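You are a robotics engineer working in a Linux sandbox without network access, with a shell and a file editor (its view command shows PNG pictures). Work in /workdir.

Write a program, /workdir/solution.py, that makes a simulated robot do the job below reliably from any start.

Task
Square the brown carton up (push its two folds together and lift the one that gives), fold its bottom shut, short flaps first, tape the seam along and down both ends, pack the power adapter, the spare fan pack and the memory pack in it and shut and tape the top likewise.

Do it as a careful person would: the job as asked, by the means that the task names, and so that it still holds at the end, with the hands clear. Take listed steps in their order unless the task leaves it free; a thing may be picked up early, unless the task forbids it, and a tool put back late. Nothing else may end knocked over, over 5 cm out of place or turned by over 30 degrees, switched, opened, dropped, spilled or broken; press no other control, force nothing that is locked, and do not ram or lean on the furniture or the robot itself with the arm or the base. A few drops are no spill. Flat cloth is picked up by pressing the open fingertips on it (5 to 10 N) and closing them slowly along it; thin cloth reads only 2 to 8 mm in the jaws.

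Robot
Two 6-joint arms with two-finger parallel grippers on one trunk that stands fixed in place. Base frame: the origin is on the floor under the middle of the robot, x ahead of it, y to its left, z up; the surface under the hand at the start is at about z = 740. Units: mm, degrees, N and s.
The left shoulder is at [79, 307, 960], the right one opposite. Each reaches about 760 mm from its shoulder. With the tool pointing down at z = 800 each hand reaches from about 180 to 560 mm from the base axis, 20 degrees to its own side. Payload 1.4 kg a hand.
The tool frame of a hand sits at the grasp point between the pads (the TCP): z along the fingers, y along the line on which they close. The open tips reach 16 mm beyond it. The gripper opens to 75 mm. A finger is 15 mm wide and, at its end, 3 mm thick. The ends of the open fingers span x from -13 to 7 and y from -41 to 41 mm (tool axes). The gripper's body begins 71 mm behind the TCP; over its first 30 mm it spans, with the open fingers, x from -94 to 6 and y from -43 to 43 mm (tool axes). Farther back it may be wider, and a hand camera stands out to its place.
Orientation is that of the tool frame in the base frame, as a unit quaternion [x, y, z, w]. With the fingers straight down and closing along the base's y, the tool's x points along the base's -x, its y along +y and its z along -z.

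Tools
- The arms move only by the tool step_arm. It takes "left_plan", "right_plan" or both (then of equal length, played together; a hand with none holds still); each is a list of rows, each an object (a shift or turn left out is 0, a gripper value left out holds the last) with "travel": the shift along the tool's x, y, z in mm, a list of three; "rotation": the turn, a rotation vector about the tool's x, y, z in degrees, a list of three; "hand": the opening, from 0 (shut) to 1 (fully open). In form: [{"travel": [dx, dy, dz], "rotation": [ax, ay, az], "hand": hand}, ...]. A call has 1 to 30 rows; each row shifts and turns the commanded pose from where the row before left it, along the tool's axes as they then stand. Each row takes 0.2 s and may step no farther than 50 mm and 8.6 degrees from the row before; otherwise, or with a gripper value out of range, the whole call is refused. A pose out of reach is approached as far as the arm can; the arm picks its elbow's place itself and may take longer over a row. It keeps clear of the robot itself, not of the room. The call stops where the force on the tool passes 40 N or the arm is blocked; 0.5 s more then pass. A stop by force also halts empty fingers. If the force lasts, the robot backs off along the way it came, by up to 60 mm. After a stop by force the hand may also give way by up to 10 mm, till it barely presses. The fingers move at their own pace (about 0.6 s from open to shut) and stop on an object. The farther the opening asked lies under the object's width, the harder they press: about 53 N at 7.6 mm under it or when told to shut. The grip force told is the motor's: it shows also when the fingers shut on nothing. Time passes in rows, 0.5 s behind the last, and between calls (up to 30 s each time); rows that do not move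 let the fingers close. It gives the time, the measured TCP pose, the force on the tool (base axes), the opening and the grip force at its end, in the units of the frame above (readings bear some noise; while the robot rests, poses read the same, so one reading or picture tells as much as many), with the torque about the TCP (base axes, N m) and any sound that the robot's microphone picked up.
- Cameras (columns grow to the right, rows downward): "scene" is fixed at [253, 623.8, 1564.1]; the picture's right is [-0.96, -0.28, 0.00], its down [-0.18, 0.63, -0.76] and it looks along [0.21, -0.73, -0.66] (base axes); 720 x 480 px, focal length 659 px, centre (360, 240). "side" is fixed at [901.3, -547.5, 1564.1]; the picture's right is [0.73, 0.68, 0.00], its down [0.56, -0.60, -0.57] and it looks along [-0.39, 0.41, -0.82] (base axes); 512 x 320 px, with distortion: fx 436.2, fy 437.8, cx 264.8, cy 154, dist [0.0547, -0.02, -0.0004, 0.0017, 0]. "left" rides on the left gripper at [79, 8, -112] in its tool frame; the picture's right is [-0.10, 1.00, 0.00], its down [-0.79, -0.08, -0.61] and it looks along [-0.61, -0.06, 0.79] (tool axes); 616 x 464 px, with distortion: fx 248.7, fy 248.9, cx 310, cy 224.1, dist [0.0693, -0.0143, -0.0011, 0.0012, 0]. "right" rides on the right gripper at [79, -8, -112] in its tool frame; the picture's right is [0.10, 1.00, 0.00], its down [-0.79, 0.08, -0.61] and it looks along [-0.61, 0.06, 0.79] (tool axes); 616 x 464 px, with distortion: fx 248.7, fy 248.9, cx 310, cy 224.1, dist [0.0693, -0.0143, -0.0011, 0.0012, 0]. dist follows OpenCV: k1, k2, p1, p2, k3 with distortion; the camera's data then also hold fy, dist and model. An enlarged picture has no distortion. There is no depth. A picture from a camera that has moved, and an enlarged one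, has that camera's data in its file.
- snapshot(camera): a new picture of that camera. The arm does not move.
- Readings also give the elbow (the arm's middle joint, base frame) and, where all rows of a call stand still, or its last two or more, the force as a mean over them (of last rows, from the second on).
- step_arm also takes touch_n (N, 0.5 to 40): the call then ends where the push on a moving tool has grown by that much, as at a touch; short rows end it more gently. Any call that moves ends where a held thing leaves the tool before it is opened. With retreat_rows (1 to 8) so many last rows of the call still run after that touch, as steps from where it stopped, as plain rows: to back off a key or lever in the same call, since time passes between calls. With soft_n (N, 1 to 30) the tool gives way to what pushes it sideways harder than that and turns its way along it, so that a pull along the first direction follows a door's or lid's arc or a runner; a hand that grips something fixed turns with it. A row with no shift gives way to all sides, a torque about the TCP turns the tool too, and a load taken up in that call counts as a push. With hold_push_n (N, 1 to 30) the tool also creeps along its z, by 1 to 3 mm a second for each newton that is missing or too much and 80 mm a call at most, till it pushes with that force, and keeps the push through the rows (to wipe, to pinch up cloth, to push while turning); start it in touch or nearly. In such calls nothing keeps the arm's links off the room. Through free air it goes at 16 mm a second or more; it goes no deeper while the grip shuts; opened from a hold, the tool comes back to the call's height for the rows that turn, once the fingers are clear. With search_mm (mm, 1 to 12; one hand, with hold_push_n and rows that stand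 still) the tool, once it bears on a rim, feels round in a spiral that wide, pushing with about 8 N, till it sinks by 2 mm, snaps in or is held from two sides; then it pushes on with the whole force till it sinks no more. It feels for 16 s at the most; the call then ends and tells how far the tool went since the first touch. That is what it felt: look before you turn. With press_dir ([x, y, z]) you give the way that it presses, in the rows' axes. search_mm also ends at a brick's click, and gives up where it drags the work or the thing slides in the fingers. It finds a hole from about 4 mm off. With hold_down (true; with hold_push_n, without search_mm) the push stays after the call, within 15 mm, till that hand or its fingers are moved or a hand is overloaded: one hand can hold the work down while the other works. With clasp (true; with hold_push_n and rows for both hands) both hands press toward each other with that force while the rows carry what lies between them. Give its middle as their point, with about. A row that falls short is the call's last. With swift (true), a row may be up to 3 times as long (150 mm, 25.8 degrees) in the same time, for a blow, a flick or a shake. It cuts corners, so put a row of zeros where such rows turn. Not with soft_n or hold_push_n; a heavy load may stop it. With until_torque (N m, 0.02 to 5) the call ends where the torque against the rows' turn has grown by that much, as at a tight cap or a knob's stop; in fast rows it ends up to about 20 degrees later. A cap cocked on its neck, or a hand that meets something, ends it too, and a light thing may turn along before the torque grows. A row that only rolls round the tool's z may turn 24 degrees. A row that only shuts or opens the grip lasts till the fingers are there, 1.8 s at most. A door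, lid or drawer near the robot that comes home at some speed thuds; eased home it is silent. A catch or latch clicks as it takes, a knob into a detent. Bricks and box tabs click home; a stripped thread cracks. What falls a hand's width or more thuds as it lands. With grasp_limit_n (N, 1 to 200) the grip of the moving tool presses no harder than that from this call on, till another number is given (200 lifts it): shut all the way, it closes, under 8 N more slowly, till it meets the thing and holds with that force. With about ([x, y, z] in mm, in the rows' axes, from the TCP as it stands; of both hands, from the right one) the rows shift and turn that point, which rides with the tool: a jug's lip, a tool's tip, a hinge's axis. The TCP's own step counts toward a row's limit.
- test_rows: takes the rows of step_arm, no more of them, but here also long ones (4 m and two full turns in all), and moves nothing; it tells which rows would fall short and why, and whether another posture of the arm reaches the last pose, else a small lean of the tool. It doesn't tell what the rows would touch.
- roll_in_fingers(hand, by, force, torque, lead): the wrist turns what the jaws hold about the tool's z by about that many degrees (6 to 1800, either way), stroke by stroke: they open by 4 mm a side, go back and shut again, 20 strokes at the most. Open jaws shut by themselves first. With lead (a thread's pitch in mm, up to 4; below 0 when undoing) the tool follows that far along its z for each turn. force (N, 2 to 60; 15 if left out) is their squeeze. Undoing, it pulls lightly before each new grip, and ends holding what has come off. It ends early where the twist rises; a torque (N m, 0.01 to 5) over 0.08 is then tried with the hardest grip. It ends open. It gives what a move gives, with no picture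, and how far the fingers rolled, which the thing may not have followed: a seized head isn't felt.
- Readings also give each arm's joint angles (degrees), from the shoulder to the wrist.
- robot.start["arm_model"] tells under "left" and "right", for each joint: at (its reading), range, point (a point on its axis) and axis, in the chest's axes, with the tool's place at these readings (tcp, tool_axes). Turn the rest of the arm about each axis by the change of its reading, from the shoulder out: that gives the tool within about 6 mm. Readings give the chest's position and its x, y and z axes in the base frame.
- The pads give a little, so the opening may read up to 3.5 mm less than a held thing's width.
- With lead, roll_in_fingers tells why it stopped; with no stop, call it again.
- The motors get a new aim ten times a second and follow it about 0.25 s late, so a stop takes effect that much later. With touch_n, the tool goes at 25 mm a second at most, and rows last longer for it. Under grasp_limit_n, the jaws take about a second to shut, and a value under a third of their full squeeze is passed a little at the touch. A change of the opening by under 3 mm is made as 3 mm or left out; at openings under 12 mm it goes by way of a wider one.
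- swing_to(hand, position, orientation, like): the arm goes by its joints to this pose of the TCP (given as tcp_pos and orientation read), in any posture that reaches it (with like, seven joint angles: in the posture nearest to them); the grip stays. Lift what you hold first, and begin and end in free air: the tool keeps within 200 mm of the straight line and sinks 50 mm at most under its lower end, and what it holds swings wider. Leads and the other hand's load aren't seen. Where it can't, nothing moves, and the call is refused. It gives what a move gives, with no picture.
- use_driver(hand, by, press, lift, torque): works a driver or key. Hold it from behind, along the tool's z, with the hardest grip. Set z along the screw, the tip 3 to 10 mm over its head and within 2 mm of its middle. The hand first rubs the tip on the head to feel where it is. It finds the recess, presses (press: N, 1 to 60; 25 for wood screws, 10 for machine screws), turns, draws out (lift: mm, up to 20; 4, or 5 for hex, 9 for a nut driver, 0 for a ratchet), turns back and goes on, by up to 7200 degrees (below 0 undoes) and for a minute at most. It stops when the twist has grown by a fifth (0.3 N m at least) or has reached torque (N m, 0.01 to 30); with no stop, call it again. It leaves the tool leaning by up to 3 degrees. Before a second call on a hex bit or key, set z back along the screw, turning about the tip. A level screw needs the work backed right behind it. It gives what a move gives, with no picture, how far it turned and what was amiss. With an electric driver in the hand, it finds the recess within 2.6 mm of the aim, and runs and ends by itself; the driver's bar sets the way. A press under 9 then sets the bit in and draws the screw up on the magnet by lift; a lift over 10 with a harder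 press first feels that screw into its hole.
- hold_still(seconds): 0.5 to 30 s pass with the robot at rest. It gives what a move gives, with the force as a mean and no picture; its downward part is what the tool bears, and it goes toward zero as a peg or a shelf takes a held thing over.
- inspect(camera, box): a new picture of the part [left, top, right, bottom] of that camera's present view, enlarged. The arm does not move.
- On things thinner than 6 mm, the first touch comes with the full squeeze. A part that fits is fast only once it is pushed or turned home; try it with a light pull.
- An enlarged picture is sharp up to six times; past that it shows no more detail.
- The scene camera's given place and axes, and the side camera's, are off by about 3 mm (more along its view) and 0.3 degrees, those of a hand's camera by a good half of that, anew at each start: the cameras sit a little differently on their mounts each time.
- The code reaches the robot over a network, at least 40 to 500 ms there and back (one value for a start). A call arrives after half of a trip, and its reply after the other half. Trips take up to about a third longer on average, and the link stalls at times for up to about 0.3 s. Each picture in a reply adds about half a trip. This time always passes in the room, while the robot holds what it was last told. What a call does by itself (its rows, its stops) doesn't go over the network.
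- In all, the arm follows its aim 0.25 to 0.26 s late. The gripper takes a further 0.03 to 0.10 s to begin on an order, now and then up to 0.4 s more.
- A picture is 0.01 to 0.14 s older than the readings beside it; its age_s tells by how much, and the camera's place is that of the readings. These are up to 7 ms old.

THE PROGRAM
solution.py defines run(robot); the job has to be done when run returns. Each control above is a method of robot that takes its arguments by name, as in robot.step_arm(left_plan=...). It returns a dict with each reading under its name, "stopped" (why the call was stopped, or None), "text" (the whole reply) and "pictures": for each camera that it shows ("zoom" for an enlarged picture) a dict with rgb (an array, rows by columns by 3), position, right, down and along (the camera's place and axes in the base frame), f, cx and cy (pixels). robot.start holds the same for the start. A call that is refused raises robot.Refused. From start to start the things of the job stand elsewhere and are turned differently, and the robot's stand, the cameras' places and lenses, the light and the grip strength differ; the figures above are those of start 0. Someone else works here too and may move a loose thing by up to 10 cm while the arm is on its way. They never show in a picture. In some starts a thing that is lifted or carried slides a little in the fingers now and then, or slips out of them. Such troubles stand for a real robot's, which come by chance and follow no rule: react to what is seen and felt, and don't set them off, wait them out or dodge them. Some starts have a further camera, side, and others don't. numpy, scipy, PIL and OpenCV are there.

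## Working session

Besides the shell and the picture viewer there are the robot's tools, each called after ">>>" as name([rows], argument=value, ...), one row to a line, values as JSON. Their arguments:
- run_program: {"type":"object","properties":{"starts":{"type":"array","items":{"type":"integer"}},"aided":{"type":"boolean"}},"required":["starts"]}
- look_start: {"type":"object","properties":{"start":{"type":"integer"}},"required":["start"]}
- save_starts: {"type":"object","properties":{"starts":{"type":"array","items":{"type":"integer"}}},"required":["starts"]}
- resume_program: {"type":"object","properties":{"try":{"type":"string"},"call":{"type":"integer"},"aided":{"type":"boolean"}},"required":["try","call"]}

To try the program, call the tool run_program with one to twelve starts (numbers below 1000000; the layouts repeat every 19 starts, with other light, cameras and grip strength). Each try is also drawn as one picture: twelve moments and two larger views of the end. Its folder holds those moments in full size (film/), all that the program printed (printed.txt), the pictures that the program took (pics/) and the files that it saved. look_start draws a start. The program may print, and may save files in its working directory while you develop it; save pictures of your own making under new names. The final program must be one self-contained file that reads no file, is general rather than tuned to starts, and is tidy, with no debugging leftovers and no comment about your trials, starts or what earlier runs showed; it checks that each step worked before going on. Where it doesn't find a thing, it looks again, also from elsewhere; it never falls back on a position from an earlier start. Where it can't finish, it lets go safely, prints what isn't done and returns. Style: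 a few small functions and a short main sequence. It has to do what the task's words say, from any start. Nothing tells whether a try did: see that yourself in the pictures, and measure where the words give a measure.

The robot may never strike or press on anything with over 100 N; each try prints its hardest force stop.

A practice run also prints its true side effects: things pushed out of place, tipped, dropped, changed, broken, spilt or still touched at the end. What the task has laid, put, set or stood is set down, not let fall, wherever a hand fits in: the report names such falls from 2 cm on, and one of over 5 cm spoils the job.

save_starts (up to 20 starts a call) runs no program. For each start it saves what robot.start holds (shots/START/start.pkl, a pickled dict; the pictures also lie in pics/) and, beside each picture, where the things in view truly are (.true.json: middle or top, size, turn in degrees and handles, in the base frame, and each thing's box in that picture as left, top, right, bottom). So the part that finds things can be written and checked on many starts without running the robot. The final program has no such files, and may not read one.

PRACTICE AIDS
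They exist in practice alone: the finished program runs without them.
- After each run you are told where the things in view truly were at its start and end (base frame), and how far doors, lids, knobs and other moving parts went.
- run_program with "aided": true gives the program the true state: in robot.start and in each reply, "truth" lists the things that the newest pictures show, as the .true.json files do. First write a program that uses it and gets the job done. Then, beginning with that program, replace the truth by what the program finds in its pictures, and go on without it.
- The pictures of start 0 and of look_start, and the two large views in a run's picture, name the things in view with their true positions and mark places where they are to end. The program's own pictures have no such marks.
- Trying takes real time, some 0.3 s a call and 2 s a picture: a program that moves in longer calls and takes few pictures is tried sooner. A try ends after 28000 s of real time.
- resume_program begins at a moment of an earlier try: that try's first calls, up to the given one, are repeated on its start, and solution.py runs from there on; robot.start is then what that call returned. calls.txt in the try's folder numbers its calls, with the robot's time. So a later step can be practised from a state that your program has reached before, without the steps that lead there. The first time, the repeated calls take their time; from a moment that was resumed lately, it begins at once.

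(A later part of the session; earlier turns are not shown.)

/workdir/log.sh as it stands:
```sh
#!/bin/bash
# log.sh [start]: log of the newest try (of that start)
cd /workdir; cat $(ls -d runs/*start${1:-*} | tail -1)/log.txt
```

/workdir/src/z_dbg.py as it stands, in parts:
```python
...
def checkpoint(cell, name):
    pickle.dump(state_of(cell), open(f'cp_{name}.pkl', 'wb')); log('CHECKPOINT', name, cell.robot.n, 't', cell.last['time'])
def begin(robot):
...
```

>>> run_program(starts=[2,3,5,7,8,9], aided=true)

```text
start 2: the program ran to its end; ended at 666 s after 278 calls; force stops 0; side effects: none; picture: runs/072_start2/film.png
truly, at the start (base frame, mm): brown carton middle [330.0, -55.0, 750.0], turned -90.0 degrees; power adapter middle [452.0, 132.0, 763.0], turned -87.0 degrees; brown carton inside top [290.0, -55.0, 826.0], turned -90.0 degrees; spare fan pack middle [217.0, 118.0, 761.0], turned -120.0 degrees; memory pack middle [444.0, 279.0, 758.0], turned 72.0 degrees; brown carton back wall middle [330.0, -205.0, 759.0], turned to 178.0 degrees (shut 90.0, open 0.0); grey work board middle [360.0, -130.0, 744.0], turned -90.0 degrees; brown carton left wall middle [330.0, -20.0, 756.0], turned to 2.0 degrees (shut 90.0, open 0.0); brown carton front bottom flap middle [246.0, -55.0, 750.0], turned to 0.0 degrees (shut 90.0, open 0.0); brown carton back bottom flap middle [246.0, -205.0, 759.0], turned to 0.0 degrees (shut 90.0, open 0.0); brown carton left bottom flap middle [250.0, -20.0, 756.0], turned to 0.0 degrees (shut 90.0, open 0.0); brown carton front top flap middle [414.0, -55.0, 750.0], turned to 0.0 degrees (shut 90.0, open 0.0); brown carton back top flap middle [414.0, -205.0, 759.0], turned to 0.0 degrees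 (shut 90.0, open 0.0); brown carton right wall middle [330.0, -240.0, 752.0], turned to 2.0 degrees (shut 90.0, open 0.0); brown carton left top flap middle [410.0, -20.0, 756.0], turned to 0.0 degrees (shut 90.0, open 0.0); brown carton right bottom flap middle [250.0, -240.0, 752.0], turned to -0.0 degrees (shut 90.0, open 0.0)
truly, at the end (base frame, mm): brown carton middle [504.0, -64.0, 795.0], turned -47.0 degrees; power adapter middle [461.0, 154.0, 763.0], turned -132.0 degrees; brown carton inside top [448.0, -116.0, 756.0], turned -47.0 degrees; spare fan pack middle [516.0, -137.0, 768.0], turned -135.0 degrees; memory pack middle [444.0, 279.0, 758.0], turned 72.0 degrees; red tape gun middle [362.0, -442.0, 777.0], turned 56.0 degrees; brown carton left top flap middle [372.0, -34.0, 875.0], turned to 0.0 degrees (shut 90.0, open 0.0); brown carton left wall middle [372.0, -34.0, 795.0], turned to 89.9 degrees (shut 90.0, open 0.0); brown carton front top flap middle [504.0, -64.0, 879.0], turned to 1.1 degrees (shut 90.0, open 0.0); brown carton back top flap middle [392.0, -168.0, 879.0], turned to 0.9 degrees (shut 90.0, open 0.0); brown carton left bottom flap middle [398.0, -62.0, 754.0], turned to 90.7 degrees (shut 90.0, open 0.0); carton leaflet middle [675.0, 0.0, 873.0], turned -87.0 degrees; brown carton back wall middle [392.0, -168.0, 795.0], turned to 90.1 degrees (shut 90.0, open 0.0); brown carton right top flap middle [524.0, -198.0, 875.0], turned to 0.2 degrees (shut 90.0, open 0.0); brown carton front bottom flap middle [476.0, -90.0, 750.0], turned to 90.2 degrees (shut 90.0, open 0.0); brown carton right wall middle [524.0, -198.0, 795.0], turned to 89.9 degrees (shut 90.0, open 0.0)
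truly, parts that move: brown carton back wall turns from 90 (shut) to 0 (open) degrees: 178 at the start, 45 to 178 on the way, 90.1 at the end; brown carton left wall turns from 90 (shut) to 0 (open) degrees: 2 at the start, 2 to 135 on the way, 89.9 at the end; brown carton front bottom flap turns from 90 (shut) to 0 (open) degrees: 0 at the start, -2.1 to 90.7 on the way, 90.2 at the end; brown carton back bottom flap turns from 90 (shut) to 0 (open) degrees: 0 at the start, -13.5 to 90.3 on the way, 90.2 at the end; brown carton left bottom flap turns from 90 (shut) to 0 (open) degrees: 0 at the start, 0 to 172 on the way, 90.7 at the end; brown carton front top flap turns from 90 (shut) to 0 (open) degrees: 0 at the start, -0.8 to 2 on the way, 1.1 at the end; brown carton back top flap turns from 90 (shut) to 0 (open) degrees: 0 at the start, 0 to 5.1 on the way, 0.9 at the end; brown carton right wall turns from 90 (shut) to 0 (open) degrees: 2 at the start, 2 to 135 on the way, 89.9 at the end

start 3: the program ran to its end; ended at 381 s after 164 calls; force stops 0; side effects: parcel right bottom is still touched; picture: runs/072_start3/film.png
truly, at the start (base frame, mm): brown carton middle [475.0, -74.0, 750.0], turned -90.0 degrees; power adapter middle [617.0, 122.0, 763.0], turned -73.0 degrees; brown carton inside top [436.0, -74.0, 826.0], turned -90.0 degrees; spare fan pack middle [390.0, 85.0, 761.0], turned 96.0 degrees; memory pack middle [596.0, 264.0, 758.0], turned 158.0 degrees; brown carton left bottom flap middle [395.0, -40.0, 756.0], turned to 0.0 degrees (shut 90.0, open 0.0); brown carton front bottom flap middle [392.0, -75.0, 750.0], turned to 0.0 degrees (shut 90.0, open 0.0); brown carton back bottom flap middle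 [393.0, -225.0, 759.0], turned to 0.0 degrees (shut 90.0, open 0.0); brown carton left wall middle [475.0, -39.0, 756.0], turned to 2.0 degrees (shut 90.0, open 0.0); brown carton back wall middle [477.0, -224.0, 759.0], turned to 178.0 degrees (shut 90.0, open 0.0); grey work board middle [506.0, -149.0, 744.0], turned -90.0 degrees; brown carton left top flap middle [555.0, -38.0, 756.0], turned to 0.0 degrees (shut 90.0, open 0.0); brown carton front top flap middle [559.0, -73.0, 750.0], turned to 0.0 degrees (shut 90.0, open 0.0); brown carton back top flap middle [560.0, -223.0, 759.0], turned to 0.0 degrees (shut 90.0, open 0.0)
truly, at the end (base frame, mm): brown carton middle [406.0, -149.0, 869.0], turned -32.0 degrees; power adapter middle [599.0, 133.0, 763.0], turned -89.0 degrees; brown carton inside top [447.0, -84.0, 909.0], turned -32.0 degrees; spare fan pack middle [432.0, 134.0, 761.0], turned 95.0 degrees; memory pack middle [596.0, 264.0, 758.0], turned 158.0 degrees; brown carton right bottom flap middle [513.0, -123.0, 906.0], turned to 97.8 degrees (shut 90.0, open 0.0); brown carton right wall middle [545.0, -145.0, 869.0], turned to 87.4 degrees (shut 90.0, open 0.0); brown carton back bottom flap middle [494.0, -20.0, 953.0], turned to -4.5 degrees (shut 90.0, open 0.0); brown carton back wall middle [493.0, -22.0, 869.0], turned to 92.6 degrees (shut 90.0, open 0.0); brown carton front bottom flap middle [406.0, -150.0, 953.0], turned to -1.4 degrees (shut 90.0, open 0.0); brown carton left bottom flap middle [386.0, -48.0, 909.0], turned to 93.6 degrees (shut 90.0, open 0.0); brown carton right top flap middle [544.0, -145.0, 790.0], turned to 0.2 degrees (shut 90.0, open 0.0); brown carton back top flap middle [492.0, -23.0, 786.0],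 turned to 1.0 degrees (shut 90.0, open 0.0); brown carton front top flap middle [406.0, -149.0, 786.0], turned to 0.3 degrees (shut 90.0, open 0.0); brown carton left wall middle [355.0, -27.0, 869.0], turned to 87.4 degrees (shut 90.0, open 0.0); grey work board middle [506.0, -149.0, 744.0], turned -90.0 degrees
truly, parts that move: brown carton left bottom flap turns from 90 (shut) to 0 (open) degrees: 0 at the start, 0 to 172 on the way, 93.6 at the end; brown carton front bottom flap turns from 90 (shut) to 0 (open) degrees: 0 at the start, -2.3 to 0.1 on the way, -1.4 at the end; brown carton back bottom flap turns from 90 (shut) to 0 (open) degrees: 0 at the start, -19.7 to 0 on the way, -4.5 at the end; brown carton left wall turns from 90 (shut) to 0 (open) degrees: 2 at the start, 2 to 135 on the way, 87.4 at the end; brown carton back wall turns from 90 (shut) to 0 (open) degrees: 178 at the start, 45 to 178 on the way, 92.6 at the end; brown carton left top flap turns from 90 (shut) to 0 (open) degrees: 0 at the start, 0 to 0 on the way, -0 at the end; brown carton front top flap turns from 90 (shut) to 0 (open) degrees: 0 at the start, -0.5 to 5.5 on the way, 0.3 at the end; brown carton back top flap turns from 90 (shut) to 0 (open) degrees: 0 at the start, -1 to 1.7 on the way, 1 at the end

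start 5: the program ran to its end; ended at 889 s after 393 calls; force stops 0; side effects: none; picture: runs/072_start5/film.png
truly, at the start (base frame, mm): brown carton middle [468.0, -107.0, 750.0], turned -90.0 degrees; power adapter middle [589.0, 81.0, 763.0], turned -87.0 degrees; brown carton inside top [429.0, -107.0, 826.0], turned -90.0 degrees; spare fan pack middle [471.0, 53.0, 761.0], turned -75.0 degrees; memory pack middle [544.0, 207.0, 758.0], turned 148.0 degrees; brown carton front bottom flap middle [384.0, -107.0, 750.0], turned to 0.0 degrees (shut 90.0, open 0.0); brown carton left bottom flap middle [388.0, -72.0, 756.0], turned to 0.0 degrees (shut 90.0, open 0.0); brown carton back bottom flap middle [385.0, -257.0, 759.0], turned to 0.0 degrees (shut 90.0, open 0.0); brown carton right bottom flap middle [389.0, -292.0, 752.0], turned to -0.0 degrees (shut 90.0, open 0.0); brown carton left wall middle [468.0, -72.0, 756.0], turned to 2.0 degrees (shut 90.0, open 0.0); brown carton back wall middle [469.0, -257.0, 759.0], turned to 178.0 degrees (shut 90.0, open 0.0); grey work board middle [499.0, -182.0, 744.0], turned -90.0 degrees; brown carton right wall middle [469.0, -292.0, 752.0], turned to 2.0 degrees (shut 90.0, open 0.0); brown carton left top flap middle [548.0, -71.0, 756.0], turned to 0.0 degrees (shut 90.0, open 0.0); brown carton front top flap middle [552.0, -107.0, 750.0], turned to 0.0 degrees (shut 90.0, open 0.0); brown carton back top flap middle [553.0, -256.0, 759.0], turned to 0.0 degrees (shut 90.0, open 0.0)
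truly, at the end (base frame, mm): brown carton middle [511.0, -59.0, 795.0], turned -46.0 degrees; power adapter middle [457.0, -171.0, 770.0], turned -138.0 degrees; brown carton inside top [456.0, -112.0, 756.0], turned -46.0 degrees; spare fan pack middle [523.0, -130.0, 768.0], turned -138.0 degrees; memory pack middle [514.0, -142.0, 791.0], turned 44.0 degrees; brown carton back top flap middle [422.0, -144.0, 865.0], turned to 51.8 degrees (shut 90.0, open 0.0); brown carton right top flap middle [507.0, -165.0, 839.0], turned to 87.0 degrees (shut 90.0, open 0.0); brown carton left top flap middle [404.0, -58.0, 830.0], turned to 101.0 degrees (shut 90.0, open 0.0); brown carton front top flap middle [490.0, -79.0, 866.0], turned to 49.1 degrees (shut 90.0, open 0.0); brown carton left wall middle [378.0, -31.0, 795.0], turned to 90.1 degrees (shut 90.0, open 0.0); brown carton back wall middle [400.0, -165.0, 795.0], turned to 89.9 degrees (shut 90.0, open 0.0); brown carton right wall middle [533.0, -192.0, 795.0], turned to 90.1 degrees (shut 90.0, open 0.0); brown carton left bottom flap middle [404.0, -59.0, 755.0], turned to 92.3 degrees (shut 90.0, open 0.0); brown carton right bottom flap middle [507.0, -165.0, 753.0], turned to 89.7 degrees (shut 90.0, open 0.0); brown carton back bottom flap middle [428.0, -138.0, 750.0], turned to 90.0 degrees (shut 90.0, open 0.0); grey work board middle [499.0, -182.0, 744.0], turned -90.0 degrees
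truly, parts that move: brown carton front bottom flap turns from 90 (shut) to 0 (open) degrees: 0 at the start, -2.7 to 90.7 on the way, 90 at the end; brown carton left bottom flap turns from 90 (shut) to 0 (open) degrees: 0 at the start, 0 to 172 on the way, 92.3 at the end; brown carton back bottom flap turns from 90 (shut) to 0 (open) degrees: 0 at the start, -11.6 to 90.3 on the way, 90 at the end; brown carton right bottom flap turns from 90 (shut) to 0 (open) degrees: -0 at the start, -0 to 96.7 on the way, 89.7 at the end; brown carton left wall turns from 90 (shut) to 0 (open) degrees: 2 at the start, 2 to 135 on the way, 90.1 at the end; brown carton back wall turns from 90 (shut) to 0 (open) degrees: 178 at the start, 45 to 178 on the way, 89.9 at the end; brown carton right wall turns from 90 (shut) to 0 (open) degrees: 2 at the start, 2 to 135 on the way, 90.1 at the end; brown carton left top flap turns from 90 (shut) to 0 (open) degrees: 0 at the start, 0 to 172 on the way, 101 at the end

start 7: the program ran to its end; ended at 445 s after 201 calls; force stops 0; side effects: none; picture: runs/072_start7/film.png
truly, at the start (base frame, mm): brown carton middle [391.0, -60.0, 750.0], turned -105.0 degrees; power adapter middle [506.0, 168.0, 763.0], turned -148.0 degrees; brown carton inside top [352.0, -50.0, 826.0], turned -105.0 degrees; spare fan pack middle [297.0, 154.0, 761.0], turned 53.0 degrees; memory pack middle [388.0, 223.0, 758.0], turned -179.0 degrees; brown carton back bottom flap middle [271.0, -184.0, 759.0], turned to 0.0 degrees (shut 90.0, open 0.0); brown carton front bottom flap middle [310.0, -39.0, 750.0], turned to 0.0 degrees (shut 90.0, open 0.0); brown carton back wall middle [352.0, -205.0, 759.0], turned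 to 178.0 degrees (shut 90.0, open 0.0); brown carton left bottom flap middle [322.0, -6.0, 756.0], turned to 0.0 degrees (shut 90.0, open 0.0); grey work board middle [402.0, -121.0, 744.0], turned -90.0 degrees; brown carton left wall middle [400.0, -26.0, 756.0], turned to 2.0 degrees (shut 90.0, open 0.0); brown carton right bottom flap middle [266.0, -219.0, 752.0], turned to -0.0 degrees (shut 90.0, open 0.0); brown carton right wall middle [343.0, -239.0, 752.0], turned to 2.0 degrees (shut 90.0, open 0.0); brown carton back top flap middle [433.0, -227.0, 759.0], turned to 0.0 degrees (shut 90.0, open 0.0); brown carton front top flap middle [472.0, -82.0, 750.0], turned to 0.0 degrees (shut 90.0, open 0.0); brown carton left top flap middle [477.0, -47.0, 756.0], turned to 0.0 degrees (shut 90.0, open 0.0)
truly, at the end (base frame, mm): brown carton middle [400.0, -190.0, 869.0], turned -44.0 degrees; power adapter middle [506.0, 168.0, 763.0], turned -148.0 degrees; brown carton inside top [453.0, -134.0, 909.0], turned -44.0 degrees; spare fan pack middle [280.0, 187.0, 761.0], turned -7.0 degrees; memory pack middle [389.0, 223.0, 758.0], turned -179.0 degrees; red tape gun middle [415.0, -431.0, 777.0], turned 57.0 degrees; brown carton front top flap middle [400.0, -189.0, 786.0], turned to 1.1 degrees (shut 90.0, open 0.0); brown carton right wall middle [534.0, -211.0, 869.0], turned to 89.6 degrees (shut 90.0, open 0.0); brown carton right top flap middle [534.0, -211.0, 790.0], turned to 0.1 degrees (shut 90.0, open 0.0); brown carton right bottom flap middle [507.0, -185.0, 911.0], turned to 90.0 degrees (shut 90.0, open 0.0); brown carton front bottom flap middle [426.0, -162.0, 915.0], turned to 90.3 degrees (shut 90.0, open 0.0); grey work board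 middle [402.0, -121.0, 744.0], turned -90.0 degrees; brown carton back bottom flap middle [480.0, -107.0, 915.0], turned to 90.3 degrees (shut 90.0, open 0.0); brown carton left bottom flap middle [400.0, -84.0, 911.0], turned to 90.5 degrees (shut 90.0, open 0.0); brown carton back wall middle [506.0, -79.0, 869.0], turned to 90.4 degrees (shut 90.0, open 0.0); folded work t-shirt middle [644.0, -789.0, 769.0], turned -89.0 degrees
truly, parts that move: brown carton back bottom flap turns from 90 (shut) to 0 (open) degrees: 0 at the start, -25.6 to 90.3 on the way, 90.3 at the end; brown carton front bottom flap turns from 90 (shut) to 0 (open) degrees: 0 at the start, -1.4 to 90.3 on the way, 90.3 at the end; brown carton back wall turns from 90 (shut) to 0 (open) degrees: 178 at the start, 45 to 178 on the way, 90.4 at the end; brown carton left bottom flap turns from 90 (shut) to 0 (open) degrees: 0 at the start, 0 to 172 on the way, 90.5 at the end; brown carton left wall turns from 90 (shut) to 0 (open) degrees: 2 at the start, 2 to 135 on the way, 89.6 at the end; brown carton right bottom flap turns from 90 (shut) to 0 (open) degrees: -0 at the start, -0 to 96.9 on the way, 90 at the end; brown carton right wall turns from 90 (shut) to 0 (open) degrees: 2 at the start, 2 to 135 on the way, 89.6 at the end; brown carton back top flap turns from 90 (shut) to 0 (open) degrees: 0 at the start, 0 to 3.7 on the way, 1.1 at the end

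start 8: the program ran to its end; ended at 431 s after 211 calls; force stops 0; side effects: none; picture: runs/072_start8/film.png
truly, at the start (base frame, mm): power adapter middle [502.0, -68.0, 763.0], turned -87.0 degrees; brown carton inside top [340.0, -255.0, 826.0], turned -90.0 degrees; spare fan pack middle [357.0, -94.0, 761.0], turned 87.0 degrees; memory pack middle [350.0, 10.0, 758.0], turned 171.0 degrees; brown carton front bottom flap middle [296.0, -255.0, 750.0], turned to 0.0 degrees (shut 90.0, open 0.0); brown carton left bottom flap middle [300.0, -220.0, 756.0], turned to 0.0 degrees (shut 90.0, open 0.0); brown carton back bottom flap middle [296.0, -405.0, 759.0], turned to 0.0 degrees (shut 90.0, open 0.0); brown carton left wall middle [380.0, -220.0, 756.0], turned to 2.0 degrees (shut 90.0, open 0.0); brown carton right bottom flap middle [300.0, -440.0, 752.0], turned to -0.0 degrees (shut 90.0, open 0.0); brown carton back wall middle [380.0, -405.0, 759.0], turned to 178.0 degrees (shut 90.0, open 0.0); grey work board middle [410.0, -330.0, 744.0], turned -90.0 degrees; brown carton right wall middle [380.0, -440.0, 752.0], turned to 2.0 degrees (shut 90.0, open 0.0); brown carton left top flap middle [460.0, -220.0, 756.0], turned to 0.0 degrees (shut 90.0, open 0.0); brown carton front top flap middle [464.0, -255.0, 750.0], turned to 0.0 degrees (shut 90.0, open 0.0); brown carton back top flap middle [464.0, -405.0, 759.0], turned to 0.0 degrees (shut 90.0, open 0.0); brown carton right top flap middle [460.0, -440.0, 752.0], turned to -0.0 degrees (shut 90.0, open 0.0)
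truly, at the end (base frame, mm): brown carton middle [358.0, -218.0, 869.0], turned -43.0 degrees; power adapter middle [509.0, -47.0, 763.0], turned -117.0 degrees; brown carton inside top [410.0, -162.0, 909.0], turned -43.0 degrees; spare fan pack middle [464.0, 52.0, 761.0], turned 87.0 degrees; memory pack middle [314.0, 29.0, 758.0], turned 171.0 degrees; brown carton front bottom flap middle [357.0, -219.0, 953.0], turned to -1.4 degrees (shut 90.0, open 0.0); brown carton left bottom flap middle [355.0, -112.0, 902.0], turned to 104.5 degrees (shut 90.0, open 0.0); brown carton left wall middle [329.0, -86.0, 869.0], turned to 89.2 degrees (shut 90.0, open 0.0); brown carton back bottom flap middle [464.0, -106.0, 953.0], turned to -0.7 degrees (shut 90.0, open 0.0); brown carton back wall middle [464.0, -107.0, 869.0], turned to 90.8 degrees (shut 90.0, open 0.0); brown carton right bottom flap middle [493.0, -239.0, 949.0], turned to -0.0 degrees (shut 90.0, open 0.0); brown carton left top flap middle [329.0, -86.0, 790.0], turned to 0.0 degrees (shut 90.0, open 0.0); brown carton right wall middle [493.0, -238.0, 869.0], turned to 89.2 degrees (shut 90.0, open 0.0); brown carton front top flap middle [358.0, -218.0, 786.0], turned to 0.9 degrees (shut 90.0, open 0.0); brown carton back top flap middle [463.0, -107.0, 786.0], turned to 0.5 degrees (shut 90.0, open 0.0); brown carton right top flap middle [493.0, -239.0, 790.0], turned to -0.0 degrees (shut 90.0, open 0.0)
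truly, parts that move: brown carton front bottom flap turns from 90 (shut) to 0 (open) degrees: 0 at the start, -5.5 to 0 on the way, -1.4 at the end; brown carton left bottom flap turns from 90 (shut) to 0 (open) degrees: 0 at the start, 0 to 172 on the way, 104.5 at the end; brown carton back bottom flap turns from 90 (shut) to 0 (open) degrees: 0 at the start, -13.8 to 0 on the way, -0.7 at the end; brown carton left wall turns from 90 (shut) to 0 (open) degrees: 2 at the start, 2 to 135 on the way, 89.2 at the end; brown carton right bottom flap turns from 90 (shut) to 0 (open) degrees: -0 at the start, -0 to -0 on the way, -0 at the end; brown carton back wall turns from 90 (shut) to 0 (open) degrees: 178 at the start, 45 to 178 on the way, 90.8 at the end; brown carton right wall turns from 90 (shut) to 0 (open) degrees: 2 at the start, 2 to 135 on the way, 89.2 at the end; brown carton left top flap turns from 90 (shut) to 0 (open) degrees: 0 at the start, 0 to 0 on the way, 0 at the end

start 9: the program ran to its end; ended at 568 s after 267 calls; force stops 0; side effects: parcel is still touched; pk fan is still touched; picture: runs/072_start9/film.png
truly, at the start (base frame, mm): brown carton middle [526.0, -183.0, 750.0], turned -90.0 degrees; power adapter middle [690.0, -16.0, 763.0], turned -9.0 degrees; brown carton inside top [486.0, -183.0, 826.0], turned -90.0 degrees; spare fan pack middle [429.0, -16.0, 761.0], turned -115.0 degrees; memory pack middle [677.0, 125.0, 758.0], turned -95.0 degrees; brown carton left bottom flap middle [446.0, -148.0, 756.0], turned to 0.0 degrees (shut 90.0, open 0.0); brown carton front bottom flap middle [442.0, -183.0, 750.0], turned to 0.0 degrees (shut 90.0, open 0.0); brown carton back bottom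 flap middle [443.0, -333.0, 759.0], turned to 0.0 degrees (shut 90.0, open 0.0); brown carton left wall middle [526.0, -148.0, 756.0], turned to 2.0 degrees (shut 90.0, open 0.0); brown carton right bottom flap middle [447.0, -368.0, 752.0], turned to -0.0 degrees (shut 90.0, open 0.0); brown carton back wall middle [526.0, -333.0, 759.0], turned to 178.0 degrees (shut 90.0, open 0.0); grey work board middle [556.0, -258.0, 744.0], turned -90.0 degrees; brown carton right wall middle [526.0, -368.0, 752.0], turned to 2.0 degrees (shut 90.0, open 0.0); brown carton left top flap middle [606.0, -148.0, 756.0], turned to 0.0 degrees (shut 90.0, open 0.0); brown carton front top flap middle [610.0, -183.0, 750.0], turned to 0.0 degrees (shut 90.0, open 0.0); brown carton back top flap middle [610.0, -333.0, 759.0], turned to 0.0 degrees (shut 90.0, open 0.0)
truly, at the end (base frame, mm): brown carton middle [571.0, -35.0, 903.0], turned -49.0 degrees; power adapter middle [690.0, -16.0, 763.0], turned -9.0 degrees; brown carton inside top [601.0, -9.0, 827.0], turned -49.0 degrees; spare fan pack middle [624.0, -106.0, 928.0], turned -133.0 degrees; memory pack middle [678.0, 125.0, 758.0], turned -95.0 degrees; brown carton right wall middle [646.0, -121.0, 826.0], turned to 87.9 degrees (shut 90.0, open 0.0); brown carton right bottom flap middle [653.0, -65.0, 825.0], turned to 89.9 degrees (shut 90.0, open 0.0); brown carton front top flap middle [508.0, -90.0, 903.0], turned to 0.7 degrees (shut 90.0, open 0.0); brown carton front bottom flap middle [605.0, -5.0, 865.0], turned to 90.2 degrees (shut 90.0, open 0.0); brown carton right top flap middle [585.0, -173.0, 827.0], turned to 1.4 degrees (shut 90.0, open 0.0); brown carton back bottom flap middle [609.0,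 -9.0, 788.0], turned to 90.2 degrees (shut 90.0, open 0.0); brown carton left bottom flap middle [555.0, 45.0, 828.0], turned to 91.4 degrees (shut 90.0, open 0.0); brown carton back wall middle [574.0, -39.0, 750.0], turned to 92.2 degrees (shut 90.0, open 0.0); brown carton back top flap middle [511.0, -94.0, 751.0], turned to 1.2 degrees (shut 90.0, open 0.0); brown carton left wall middle [499.0, 47.0, 826.0], turned to 87.9 degrees (shut 90.0, open 0.0); brown carton left top flap middle [438.0, -5.0, 826.0], turned to -0.9 degrees (shut 90.0, open 0.0)
truly, parts that move: brown carton left bottom flap turns from 90 (shut) to 0 (open) degrees: 0 at the start, 0 to 172 on the way, 91.4 at the end; brown carton front bottom flap turns from 90 (shut) to 0 (open) degrees: 0 at the start, -3.1 to 90.4 on the way, 90.2 at the end; brown carton back bottom flap turns from 90 (shut) to 0 (open) degrees: 0 at the start, -12.5 to 90.3 on the way, 90.2 at the end; brown carton left wall turns from 90 (shut) to 0 (open) degrees: 2 at the start, 2 to 135 on the way, 87.9 at the end; brown carton right bottom flap turns from 90 (shut) to 0 (open) degrees: -0 at the start, -0 to 102.9 on the way, 89.9 at the end; brown carton back wall turns from 90 (shut) to 0 (open) degrees: 178 at the start, 45 to 178 on the way, 92.2 at the end; brown carton right wall turns from 90 (shut) to 0 (open) degrees: 2 at the start, 2 to 135 on the way, 87.9 at the end; brown carton left top flap turns from 90 (shut) to 0 (open) degrees: 0 at the start, -3.4 to 0 on the way, -0.9 at the end
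```

```bash
cd /workdir; for s in 2 3 5 7 8 9; do echo "=== $s"; ./log.sh $s | grep -E "CHECKPOINT|TAPE|INSIDE|HEARD" | tr '\n' ';' | sed 's/CHECKPOINT //g'; echo; ./log.sh $s | tail -22 | grep -v "^  File\|^Traceback" | cut -c1-170 | tail -14; done
```

```text
=== 2
surveyed 29 t 58.9;room 59 t 116.2;standing 93 t 201.4;shut 143 t 318.0;TAPE right 68,67,69,67,68,208,0,0,0;TAPE left 49,47,43,38,39,34,166,172,169;HEARD 15 1 err 2,0,0,0 T 0,94,90,90,90 E 0,90,90,90,89;taped 225 t 530.1;turned 239 t 575.8;INSIDE fan pack 0.38;
see88 left power adapter 0.98/98 d1.0 err 0,4,0 0.2
see89 scene power adapter NO
see90 left power adapter 0.78/101 d19.4 err -15,16,-1 -0.4
see91 left power adapter 0.97/103 d0.9 err 0,4,0 0.3
see92 scene power adapter NO
see93 left power adapter NO
see94 left power adapter 0.96/99 d0.9 err 1,4,0 0.4
    VERBOSE[0] = n != 'surveyed'; f(cell); checkpoint(cell, n)
    stow(cell, pack)
    take(arm, pack, lambda: best_hold(arm, pack, pack_holds(pack), pack.place), width + 25, width, 18)
    approach(thing, width, lambda: {arm: raised(thing.place @ choose_hold(), 60)})
    raise Trouble(f'the {thing.name} is not seen from near by')
<run_path>.Trouble: the power adapter is not seen from near by

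=== 3
surveyed 30 t 70.7;room 60 t 129.7;standing 103 t 253.4;
see65 scene carton 0.99/116 d2.1 err 1,0,1,0 T 3,94,37,-1,-4 E 3,95,36,-2,-4
see66 right carton 0.99/288 d1.5 err 1,1,1,0 T 3,94,37,-1,-4 E 3,94,37,-2,-4
[162] r -100,-24,116 F3,3,-2 | 449,-86,869 y148 t0 3,94,37,-1,-4
[163] r -61,-21,38 F-1,0,3 | 449,-86,869 y148 t0 3,94,98,-1,-4
      [164] left hand out of reach, approached as far as the arm can: row 21 (row 21: the arm would meet the other arm; short by 28.0 mm and 0.0 degrees)
    VERBOSE[0] = n != 'surveyed'; f(cell); checkpoint(cell, n)
    fold_long_flaps(cell)
    leaving = fold_long(cell, Y)
    arm.go(at(arm, R, 97 * out + (65, 0, 165)), 0)
    self.cell.play({self: paced(self, route(self, self.joints(T)))}, {self: width})
    return _play(self, paths, widths, **options)
    raise Trouble(f'a move was stopped: {stop or "out of reach"}')
<run_path>.Trouble: a move was stopped: out of reach

=== 5
surveyed 29 t 60.1;room 59 t 116.7;standing 93 t 201.9;shut 143 t 314.8;TAPE right 48,61,67,67,71,71,35,40,38;TAPE left 45,42,39,33,28,21,33,31,35;HEARD 15 1 err 1,-1,0,0 T 0,96,90,90,90 E 0,90,90,85,90;taped 221 t 510.3;turned 235 t 554.3;INSIDE fan pack 0.36;INSIDE power adapter 1.38;INSIDE memory pack 0.63;packed 295 t 696.3;
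[381] l 51,95,132 F-1,0,1 | 456,-112,795 y134 t0 0,101,98,1,-1
[383] l 56,20,49 F0,0,7 | 456,-111,795 y134 t0 0,101,98,91,-1
[384] r -53,34,46 F0,-1,10 | 456,-111,795 y134 t0 0,101,90,90,-1
[385] l 94,40,159 F-2,0,-1 | 456,-111,795 y134 t0 0,101,90,90,-1
[387] l 52,-100,131 F0,0,1 | 456,-111,795 y134 t0 0,101,90,90,-1
[389] l 56,-21,49 F0,-1,7 | 456,-112,795 y134 t0 0,101,90,90,90
[390] l 95,-41,158 F-2,-1,-1 | 456,-112,795 y134 t0 0,101,90,90,49
[391] r -57,49,147 F1,1,0 | 456,-112,795 y134 t0 0,101,87,52,49
see130 scene carton 0.93/128 d1.8 err 1,1,0,0 T 0,101,87,52,49 E 0,90,85,51,50
see131 right carton 0.98/257 d0.8 err 1,2,0,0 T 0,101,87,52,49 E 0,90,85,53,49
    VERBOSE[0] = n != 'surveyed'; f(cell); checkpoint(cell, n)
    raise Trouble('the flaps do not stay folded')
<run_path>.Trouble: the flaps do not stay folded

=== 7
surveyed 29 t 58.4;room 44 t 82.2;standing 73 t 156.1;shut 133 t 281.8;    tape(cell); log('HEARD', cell.heard.count('rip'), cell.heard.count('snap'), against_truth(cell.carton));
[195] r 125,-18,-4 F5,0,-3 w22 | 453,-135,869 y136 t0 0,90,90,90,90
[196] r 160,2,-15 F0,-1,-3 w22 | 453,-135,869 y137 t0 0,90,90,90,90
[197] l 66,-111,92 F3,2,0 | 453,-135,869 y136 t0 0,90,90,90,90
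[199] r 171,-6,117 F0,2,-6 w22 | 453,-135,869 y136 t0 0,90,90,90,90
      [201] stopped in row 27 (right hand): the held thing left the tool; the commanded pose is now the measured one
    VERBOSE[0] = n != 'surveyed'; f(cell); checkpoint(cell, n)
    tape(cell); log('HEARD', cell.heard.count('rip'), cell.heard.count('snap'), against_truth(cell.carton))
    put_back(right)
    arm.go(raised(arm.source @ arm.hold, 60))
    self.cell.play({self: paced(self, route(self, self.joints(T)))}, {self: width})
    return _play(self, paths, widths, **options)
    raise Trouble(f'a move was stopped: {stop or "out of reach"}')
<run_path>.Trouble: a move was stopped: stopped in row 27 (right hand): the held thing left the tool; the commanded pose is now the measured one

=== 8
surveyed 32 t 71.7;room 82 t 163.2;standing 114 t 249.8;
see82 scene carton 0.91/114 d4.6 err 4,2,0,0 T 1,104,0,-1,-1 E 2,50,1,-4,2
see83 right carton 0.75/119 d3.1 err 4,2,0,0 T 1,104,0,-1,-1 E 2,50,1,-4,2
[204] r 123,20,106 F0,1,0 w75 | 407,-164,869 y137 t0 1,104,0,-1,-1
[205] r 95,20,0 F0,0,1 w75 | 407,-164,869 y137 t0 1,131,0,-1,-1
[206] r 90,23,-4 F1,-2,1 w45 | 406,-161,869 y136 t0 2,139,0,-1,-1
[207] r 108,23,-5 F0,1,1 w10 | 411,-163,869 y137 t0 1,172,0,-1,-1
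[208] r 96,24,5 F0,1,-1 w75 | 411,-163,869 y137 t0 1,127,0,-1,-1
[209] r 100,25,150 F1,-2,1 w75 | 411,-163,869 y137 t0 1,104,0,-1,-1
see84 scene carton 0.93/111 d5.5 err 3,2,0,0 T 1,104,0,-1,-1 E 1,50,1,-4,2
see85 right carton 0.80/142 d3.3 err 3,2,0,0 T 1,104,0,-1,-1 E 1,49,1,-4,2
    VERBOSE[0] = n != 'surveyed'; f(cell); checkpoint(cell, n)
    raise Trouble('the flaps do not stay folded')
<run_path>.Trouble: the flaps do not stay folded

=== 9
surveyed 30 t 56.7;room 45 t 83.7;standing 79 t 167.7;shut 136 t 277.7;TAPE right 50,63,63,71,72,72,24,22,27;TAPE left 51,45,41,36,27,19,37,36,43;HEARD 14 1 err 2,-3,0,-1 T 2,93,90,90,90 E 2,90,90,87,90;taped 215 t 459.3;turned 234 t 511.8;
see88 scene carton 0.85/94 d3.7 err -28,-32,-31,0 T 2,91,90,90,90 E -1,-1,5,4,3
see89 left carton 0.86/44 d3.5 err -27,-30,-32,-1 T 2,91,90,90,90 E -1,0,5,6,2
[266] l -99,94,-2 F7,15,-3 w55 | 564,-31,833 y131 t3 2,91,90,90,90
      [267] stopped in row 6 (left hand): the arm was blocked (hand on something outside); the commanded pose is now the measured one
[267] l -109,100,1 F-2,2,-1 w55 | 573,-37,826 y131 t0 2,91,90,90,90
    VERBOSE[0] = n != 'surveyed'; f(cell); checkpoint(cell, n)
    stow(cell, pack)
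    arm.move(carton.place @ inside, step=6)
    self.cell.move({self: poses}, widths={self: width}, **options)
    self.play({arm: arm.joints(np.array(path[1:])) for arm, path in paths.items()}, widths or {}, **options)
    return _play(self, paths, widths, **options)
    raise Trouble(f'a move was stopped: {stop or "out of reach"}')
<run_path>.Trouble: a move was stopped: stopped in row 6 (left hand): the arm was blocked (hand on something outside); the commanded pose is now the measured one
```

```bash
cd /workdir && echo "== 5"; ./log.sh 5 | sed -n '/CHECKPOINT packed/,$p' | grep "^see" | cut -c1-150; echo "== 8"; ./log.sh 8 | sed -n '/CHECKPOINT standing/,$p' | grep "^see" | cut -c1-150 | head -14; echo "== 3"; ./log.sh 3 | sed -n '/CHECKPOINT room/,$p' | cut -c1-150 | tail -75 | head -62
```

```text
== 5
see95 scene carton 0.95/179 d1.7 err 0,2,0,0 T 0,0,0,1,1 E 0,0,1,1,2
see96 right carton 0.99/145 d1.8 err 0,2,0,0 T 0,0,0,1,1 E 0,0,1,1,2
see97 scene carton 0.95/191 d1.9 err 0,2,0,0 T 0,32,0,1,-1 E 0,32,1,0,0
see98 right carton 0.98/183 d1.8 err 0,2,0,0 T 0,32,0,1,-1 E 0,33,1,1,0
see99 scene carton 0.96/192 d1.7 err 0,2,0,0 T 0,32,0,1,-1 E 0,33,1,1,0
see100 right carton 0.86/136 d1.4 err 0,2,0,0 T 0,32,0,1,-1 E 0,32,1,1,0
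see101 scene carton 0.96/212 d1.8 err 0,2,0,0 T 0,91,0,1,-1 E 0,33,1,0,0
see102 right carton 0.92/207 d1.1 err 0,2,0,0 T 0,91,0,1,-1 E 0,32,1,0,0
see103 scene carton 0.96/214 d1.6 err 0,2,0,0 T 0,91,0,1,-1 E 0,32,1,0,0
see104 right carton 0.87/142 d1.3 err 0,2,0,0 T 0,91,0,1,-1 E 0,32,1,0,0
see105 scene carton 0.96/214 d1.8 err 1,2,0,0 T 0,97,0,1,-1 E 0,32,1,0,0
see106 right carton 0.89/198 d1.2 err 1,2,0,0 T 0,97,0,1,-1 E 0,32,1,0,0
see107 scene carton 0.96/212 d1.6 err 1,2,0,0 T 0,97,0,1,-1 E 0,36,1,0,0
see108 right carton 0.85/140 d1.3 err 1,2,0,0 T 0,97,0,1,-1 E 0,36,1,0,0
see109 scene carton 0.96/212 d1.8 err 1,2,0,0 T 0,100,0,1,-1 E 0,36,1,0,0
see110 right carton 0.89/196 d1.2 err 1,2,0,0 T 0,100,0,1,-1 E 0,35,1,0,0
see111 scene carton 0.96/214 d1.6 err 1,2,0,0 T 0,100,0,1,-1 E 0,35,1,0,0
see112 right carton 0.83/135 d1.3 err 1,2,0,0 T 0,100,0,1,-1 E 0,35,1,0,0
see113 scene carton 0.96/212 d1.8 err 1,2,0,0 T 0,101,0,1,-1 E 0,89,1,0,0
see114 right carton 0.87/164 d1.2 err 1,2,0,0 T 0,101,0,1,-1 E 0,89,1,0,0
see115 scene carton 0.95/158 d1.7 err 1,2,0,0 T 0,101,0,1,-1 E 0,89,1,0,0
see116 right carton 0.99/125 d1.3 err 1,2,0,0 T 0,101,0,1,-1 E 0,88,0,0,0
see117 scene carton 0.93/148 d2.0 err 1,2,0,0 T 0,101,42,1,-1 E 0,88,4,0,0
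see118 right carton 0.97/144 d1.1 err 1,2,0,0 T 0,101,42,1,-1 E 1,88,12,-2,0
see119 scene carton 0.93/157 d1.9 err 1,2,0,0 T 0,101,42,1,-1 E 1,88,12,-2,0
see120 right carton 0.96/165 d1.2 err 1,2,0,0 T 0,101,42,1,-1 E 1,87,12,-2,0
see121 scene carton 0.94/149 d2.0 err 1,2,0,0 T 0,101,46,1,-1 E 0,87,12,-2,1
see122 right carton 0.97/148 d1.2 err 1,2,0,0 T 0,101,46,1,-1 E 0,86,13,-1,1
see123 scene carton 0.94/157 d1.8 err 1,2,0,0 T 0,101,46,1,-1 E 0,86,13,-1,1
see124 right carton 0.97/167 d1.1 err 1,1,0,0 T 0,101,46,1,-1 E 0,86,13,-1,1
see125 scene carton 0.94/147 d2.0 err 1,2,1,0 T 0,101,48,1,-1 E 0,86,45,-1,1
see126 right carton 0.97/191 d0.9 err 1,1,1,0 T 0,101,48,1,-1 E 0,86,44,-1,1
see127 left carton 0.89/125 d2.0 err 0,0,1,0 T 0,101,48,1,-1 E 0,86,49,-1,0
see128 scene carton 0.95/183 d1.7 err 0,2,1,0 T 0,101,48,1,-1 E 0,85,49,-1,0
see129 right carton 0.99/227 d1.5 err 1,2,1,0 T 0,101,48,1,-1 E 0,85,49,-1,0
see130 scene carton 0.93/128 d1.8 err 1,1,0,0 T 0,101,87,52,49 E 0,90,85,51,50
see131 right carton 0.98/257 d0.8 err 1,2,0,0 T 0,101,87,52,49 E 0,90,85,53,49
== 8
see50 scene carton 0.87/89 d5.2 err 1,-2,0,0 T 8,0,0,0,-1 E 8,0,1,0,0
see51 right carton 0.97/225 d2.5 err 1,-1,0,0 T 8,0,0,0,-1 E 8,-1,1,0,0
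see52 scene carton 0.94/116 d5.5 err 1,-1,0,1 T 3,22,0,-1,-1 E 4,30,1,0,0
see53 right carton 0.96/245 d2.1 err 2,0,0,0 T 3,22,0,-1,-1 E 4,22,1,-2,0
see54 scene carton 0.92/120 d3.8 err 1,0,0,1 T 3,22,0,-1,-1 E 4,22,1,-2,0
see55 right carton 0.94/199 d2.2 err 1,1,0,0 T 3,22,0,-1,-1 E 4,22,0,-2,0
see56 scene carton 0.90/117 d5.0 err 2,0,0,0 T 3,72,0,-1,-1 E 2,22,0,-2,1
see57 right carton 0.75/171 d3.1 err 3,0,0,0 T 3,72,0,-1,-1 E 3,22,0,-2,1
see58 scene carton 0.90/121 d4.1 err 3,1,0,1 T 3,72,0,-1,-1 E 3,22,0,-3,1
see59 right carton 0.77/164 d3.0 err 3,1,0,0 T 3,72,0,-1,-1 E 3,21,0,-3,1
see60 scene carton 0.89/127 d4.8 err 3,1,0,1 T 1,94,0,-1,-1 E 1,21,0,-2,1
see61 right carton 0.74/167 d3.2 err 3,1,0,1 T 1,94,0,-1,-1 E 2,21,0,-3,1
see62 scene carton 0.89/119 d4.1 err 3,1,0,0 T 1,94,0,-1,-1 E 2,21,0,-3,1
see63 right carton 0.77/164 d3.0 err 3,2,0,0 T 1,94,0,-1,-1 E 2,21,0,-3,1
== 3
[99] l -18,-73,101 F0,-1,3 w3 | 440,-99,875 y133 t3 20,1,0,0,0
[100] l -9,-69,99 F0,-1,1 w40 | 443,-99,869 y133 t0 17,1,0,0,-4
[101] l 39,-65,157 F-1,0,0 w40 | 443,-99,869 y133 t0 17,1,0,0,-4
see43 left carton 0.95/146 d2.5 err 3,1,0,0 T 17,1,0,0,-4 E 17,1,0,-1,-3
CHECKPOINT standing 103 t 253.4
see44 scene carton 0.99/205 d2.3 err 1,1,0,0 T 17,1,0,0,-4 E 17,1,0,0,-4
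see45 right carton 0.95/212 d2.0 err 2,1,0,0 T 17,1,0,0,-4 E 17,1,1,0,-4
[108] r 136,13,107 F0,0,0 | 443,-99,869 y133 t0 17,1,0,0,-4
[109] r 94,14,62 F4,0,6 | 453,-110,869 y133 t0 5,46,0,-2,-4
[110] r 140,6,158 F0,1,0 | 462,-125,869 y134 t0 5,21,0,-2,-4
see46 scene carton 0.98/258 d2.4 err 1,3,0,0 T 5,21,0,-2,-4 E 6,30,0,-3,-4
see47 right carton 0.97/225 d2.2 err 1,2,0,0 T 5,21,0,-2,-4 E 6,20,1,-2,-4
see48 scene carton 0.98/268 d1.9 err 1,2,0,0 T 5,21,0,-2,-4 E 6,20,1,-3,-4
see49 right carton 0.91/223 d1.8 err 1,3,0,0 T 5,21,0,-2,-4 E 6,21,0,-3,-4
[116] r 126,19,112 F0,1,1 w75 | 462,-125,869 y134 t0 5,22,0,-2,-4
[117] r 82,24,17 F-2,1,9 w75 | 454,-116,879 y134 t5 5,44,0,-2,-4
[118] r 92,23,21 F-2,-3,12 w51 | 459,-120,874 y135 t2 5,40,0,-2,-4
      [119] stopped in row 7 (right hand): the held thing left the tool; the commanded pose is now the measured one
[120] r 109,19,35 F1,0,17 w9 | 463,-103,869 y143 t0 7,9,0,-2,-4
[121] r 90,23,18 F2,1,2 w75 | 464,-104,869 y142 t0 6,43,0,-2,-4
[122] r 92,20,150 F-1,-1,1 w75 | 464,-104,869 y142 t0 6,22,0,-2,-4
see50 scene carton 0.97/263 d2.3 err 0,1,0,0 T 6,22,0,-2,-4 E 6,21,3,-1,-5
see51 right carton 0.97/269 d1.1 err 0,1,0,0 T 6,22,0,-2,-4 E 6,21,1,-2,-4
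see52 scene carton 0.98/282 d1.6 err 0,1,0,0 T 6,22,0,-2,-4 E 6,21,1,-2,-4
see53 right carton 0.91/225 d1.4 err 0,1,0,0 T 6,22,0,-2,-4 E 6,22,1,-2,-4
[128] r 124,18,109 F1,1,1 w75 | 464,-104,869 y142 t0 6,24,0,-2,-4
[129] r 81,20,17 F0,4,8 w75 | 456,-99,877 y142 t4 5,43,0,-2,-4
[130] r 87,20,19 F0,-3,12 w54 | 459,-102,873 y142 t2 5,41,0,-2,-4
      [131] stopped in row 8 (right hand): the held thing left the tool; the commanded pose is now the measured one
      [132] stopped in row 1 (right hand): the held thing left the tool; the commanded pose is now the measured one
[133] r 107,15,35 F1,-3,20 w11 | 455,-91,869 y149 t0 6,10,0,-1,-4
[134] r 90,18,18 F1,2,3 w75 | 457,-91,869 y149 t0 5,43,0,-2,-4
[135] r 91,15,150 F-1,0,-1 w75 | 457,-91,869 y149 t0 5,22,0,-2,-4
see54 scene carton 0.98/231 d2.4 err 1,1,0,0 T 5,22,0,-2,-4 E 6,22,1,-2,-4
see55 right carton 0.97/261 d1.2 err 1,1,0,0 T 5,22,0,-2,-4 E 6,21,0,-2,-4
see56 scene carton 0.98/239 d1.7 err 1,1,0,0 T 5,22,0,-2,-4 E 6,21,0,-2,-4
see57 right carton 0.92/232 d1.4 err 1,1,0,0 T 5,22,0,-2,-4 E 6,21,0,-2,-4
[141] r 126,18,109 F0,0,2 w75 | 457,-91,869 y149 t0 5,22,0,-2,-4
[142] r 90,19,5 F1,-1,3 w75 | 454,-92,869 y147 t0 2,123,0,-2,-4
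[143] r 90,20,-1 F2,3,2 w44 | 454,-91,869 y147 t0 1,137,0,-2,-4
[144] r 109,20,-4 F0,3,0 w9 | 458,-92,869 y148 t0 0,172,0,-2,-4
[145] r 96,21,10 F0,0,1 w75 | 458,-91,869 y148 t0 0,123,0,-2,-4
[146] r 101,20,151 F1,1,-1 w74 | 459,-91,869 y148 t0 0,94,0,-2,-4
see58 scene carton 0.97/199 d2.6 err 1,2,0,0 T 0,94,0,-2,-4 E 1,90,1,-3,-3
see59 right carton 0.92/172 d2.3 err 1,2,0,0 T 0,94,0,-2,-4 E 1,93,1,-3,-3
see60 scene carton 1.00/133 d2.6 err 2,2,0,0 T 0,94,0,-2,-4 E 1,93,1,-3,-3
see61 right carton 0.95/228 d1.5 err 1,1,0,0 T 0,94,0,-2,-4 E 0,93,0,-2,-4
[152] r -133,10,110 F-2,-3,2 | 459,-91,869 y148 t0 0,94,0,-2,-4
[153] r -75,11,54 F-2,-2,6 | 454,-89,869 y148 t0 1,94,74,-2,-4
[154] r -116,10,156 F1,2,-2 | 449,-86,869 y148 t0 3,94,37,-1,-4
see62 scene carton 0.95/137 d2.9 err 1,1,0,0 T 3,94,37,-1,-4 E 3,93,45,-2,-3
see63 right carton 0.95/264 d1.4 err 1,0,1,0 T 3,94,37,-1,-4 E 3,95,37,-2,-5
see64 left carton 0.93/150 d2.7 err 0,-1,1,0 T 3,94,37,-1,-4 E 3,95,36,-2,-4
see65 scene carton 0.99/116 d2.1 err 1,0,1,0 T 3,94,37,-1,-4 E 3,95,36,-2,-4
see66 right carton 0.99/288 d1.5 err 1,1,1,0 T 3,94,37,-1,-4 E 3,94,37,-2,-4
[162] r -100,-24,116 F3,3,-2 | 449,-86,869 y148 t0 3,94,37,-1,-4
[163] r -61,-21,38 F-1,0,3 | 449,-86,869 y148 t0 3,94,98,-1,-4
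      [164] left hand out of reach, approached as far as the arm can: row 21 (row 21: the arm would meet the other arm; short by 28.0 mm and 0.0 degre
Traceback (most recent call last):
  File "solution.py", line 1615, in steps
    VERBOSE[0] = n != 'surveyed'; f(cell); checkpoint(cell, n)
  File "solution.py", line 1219, in shut_flaps
```

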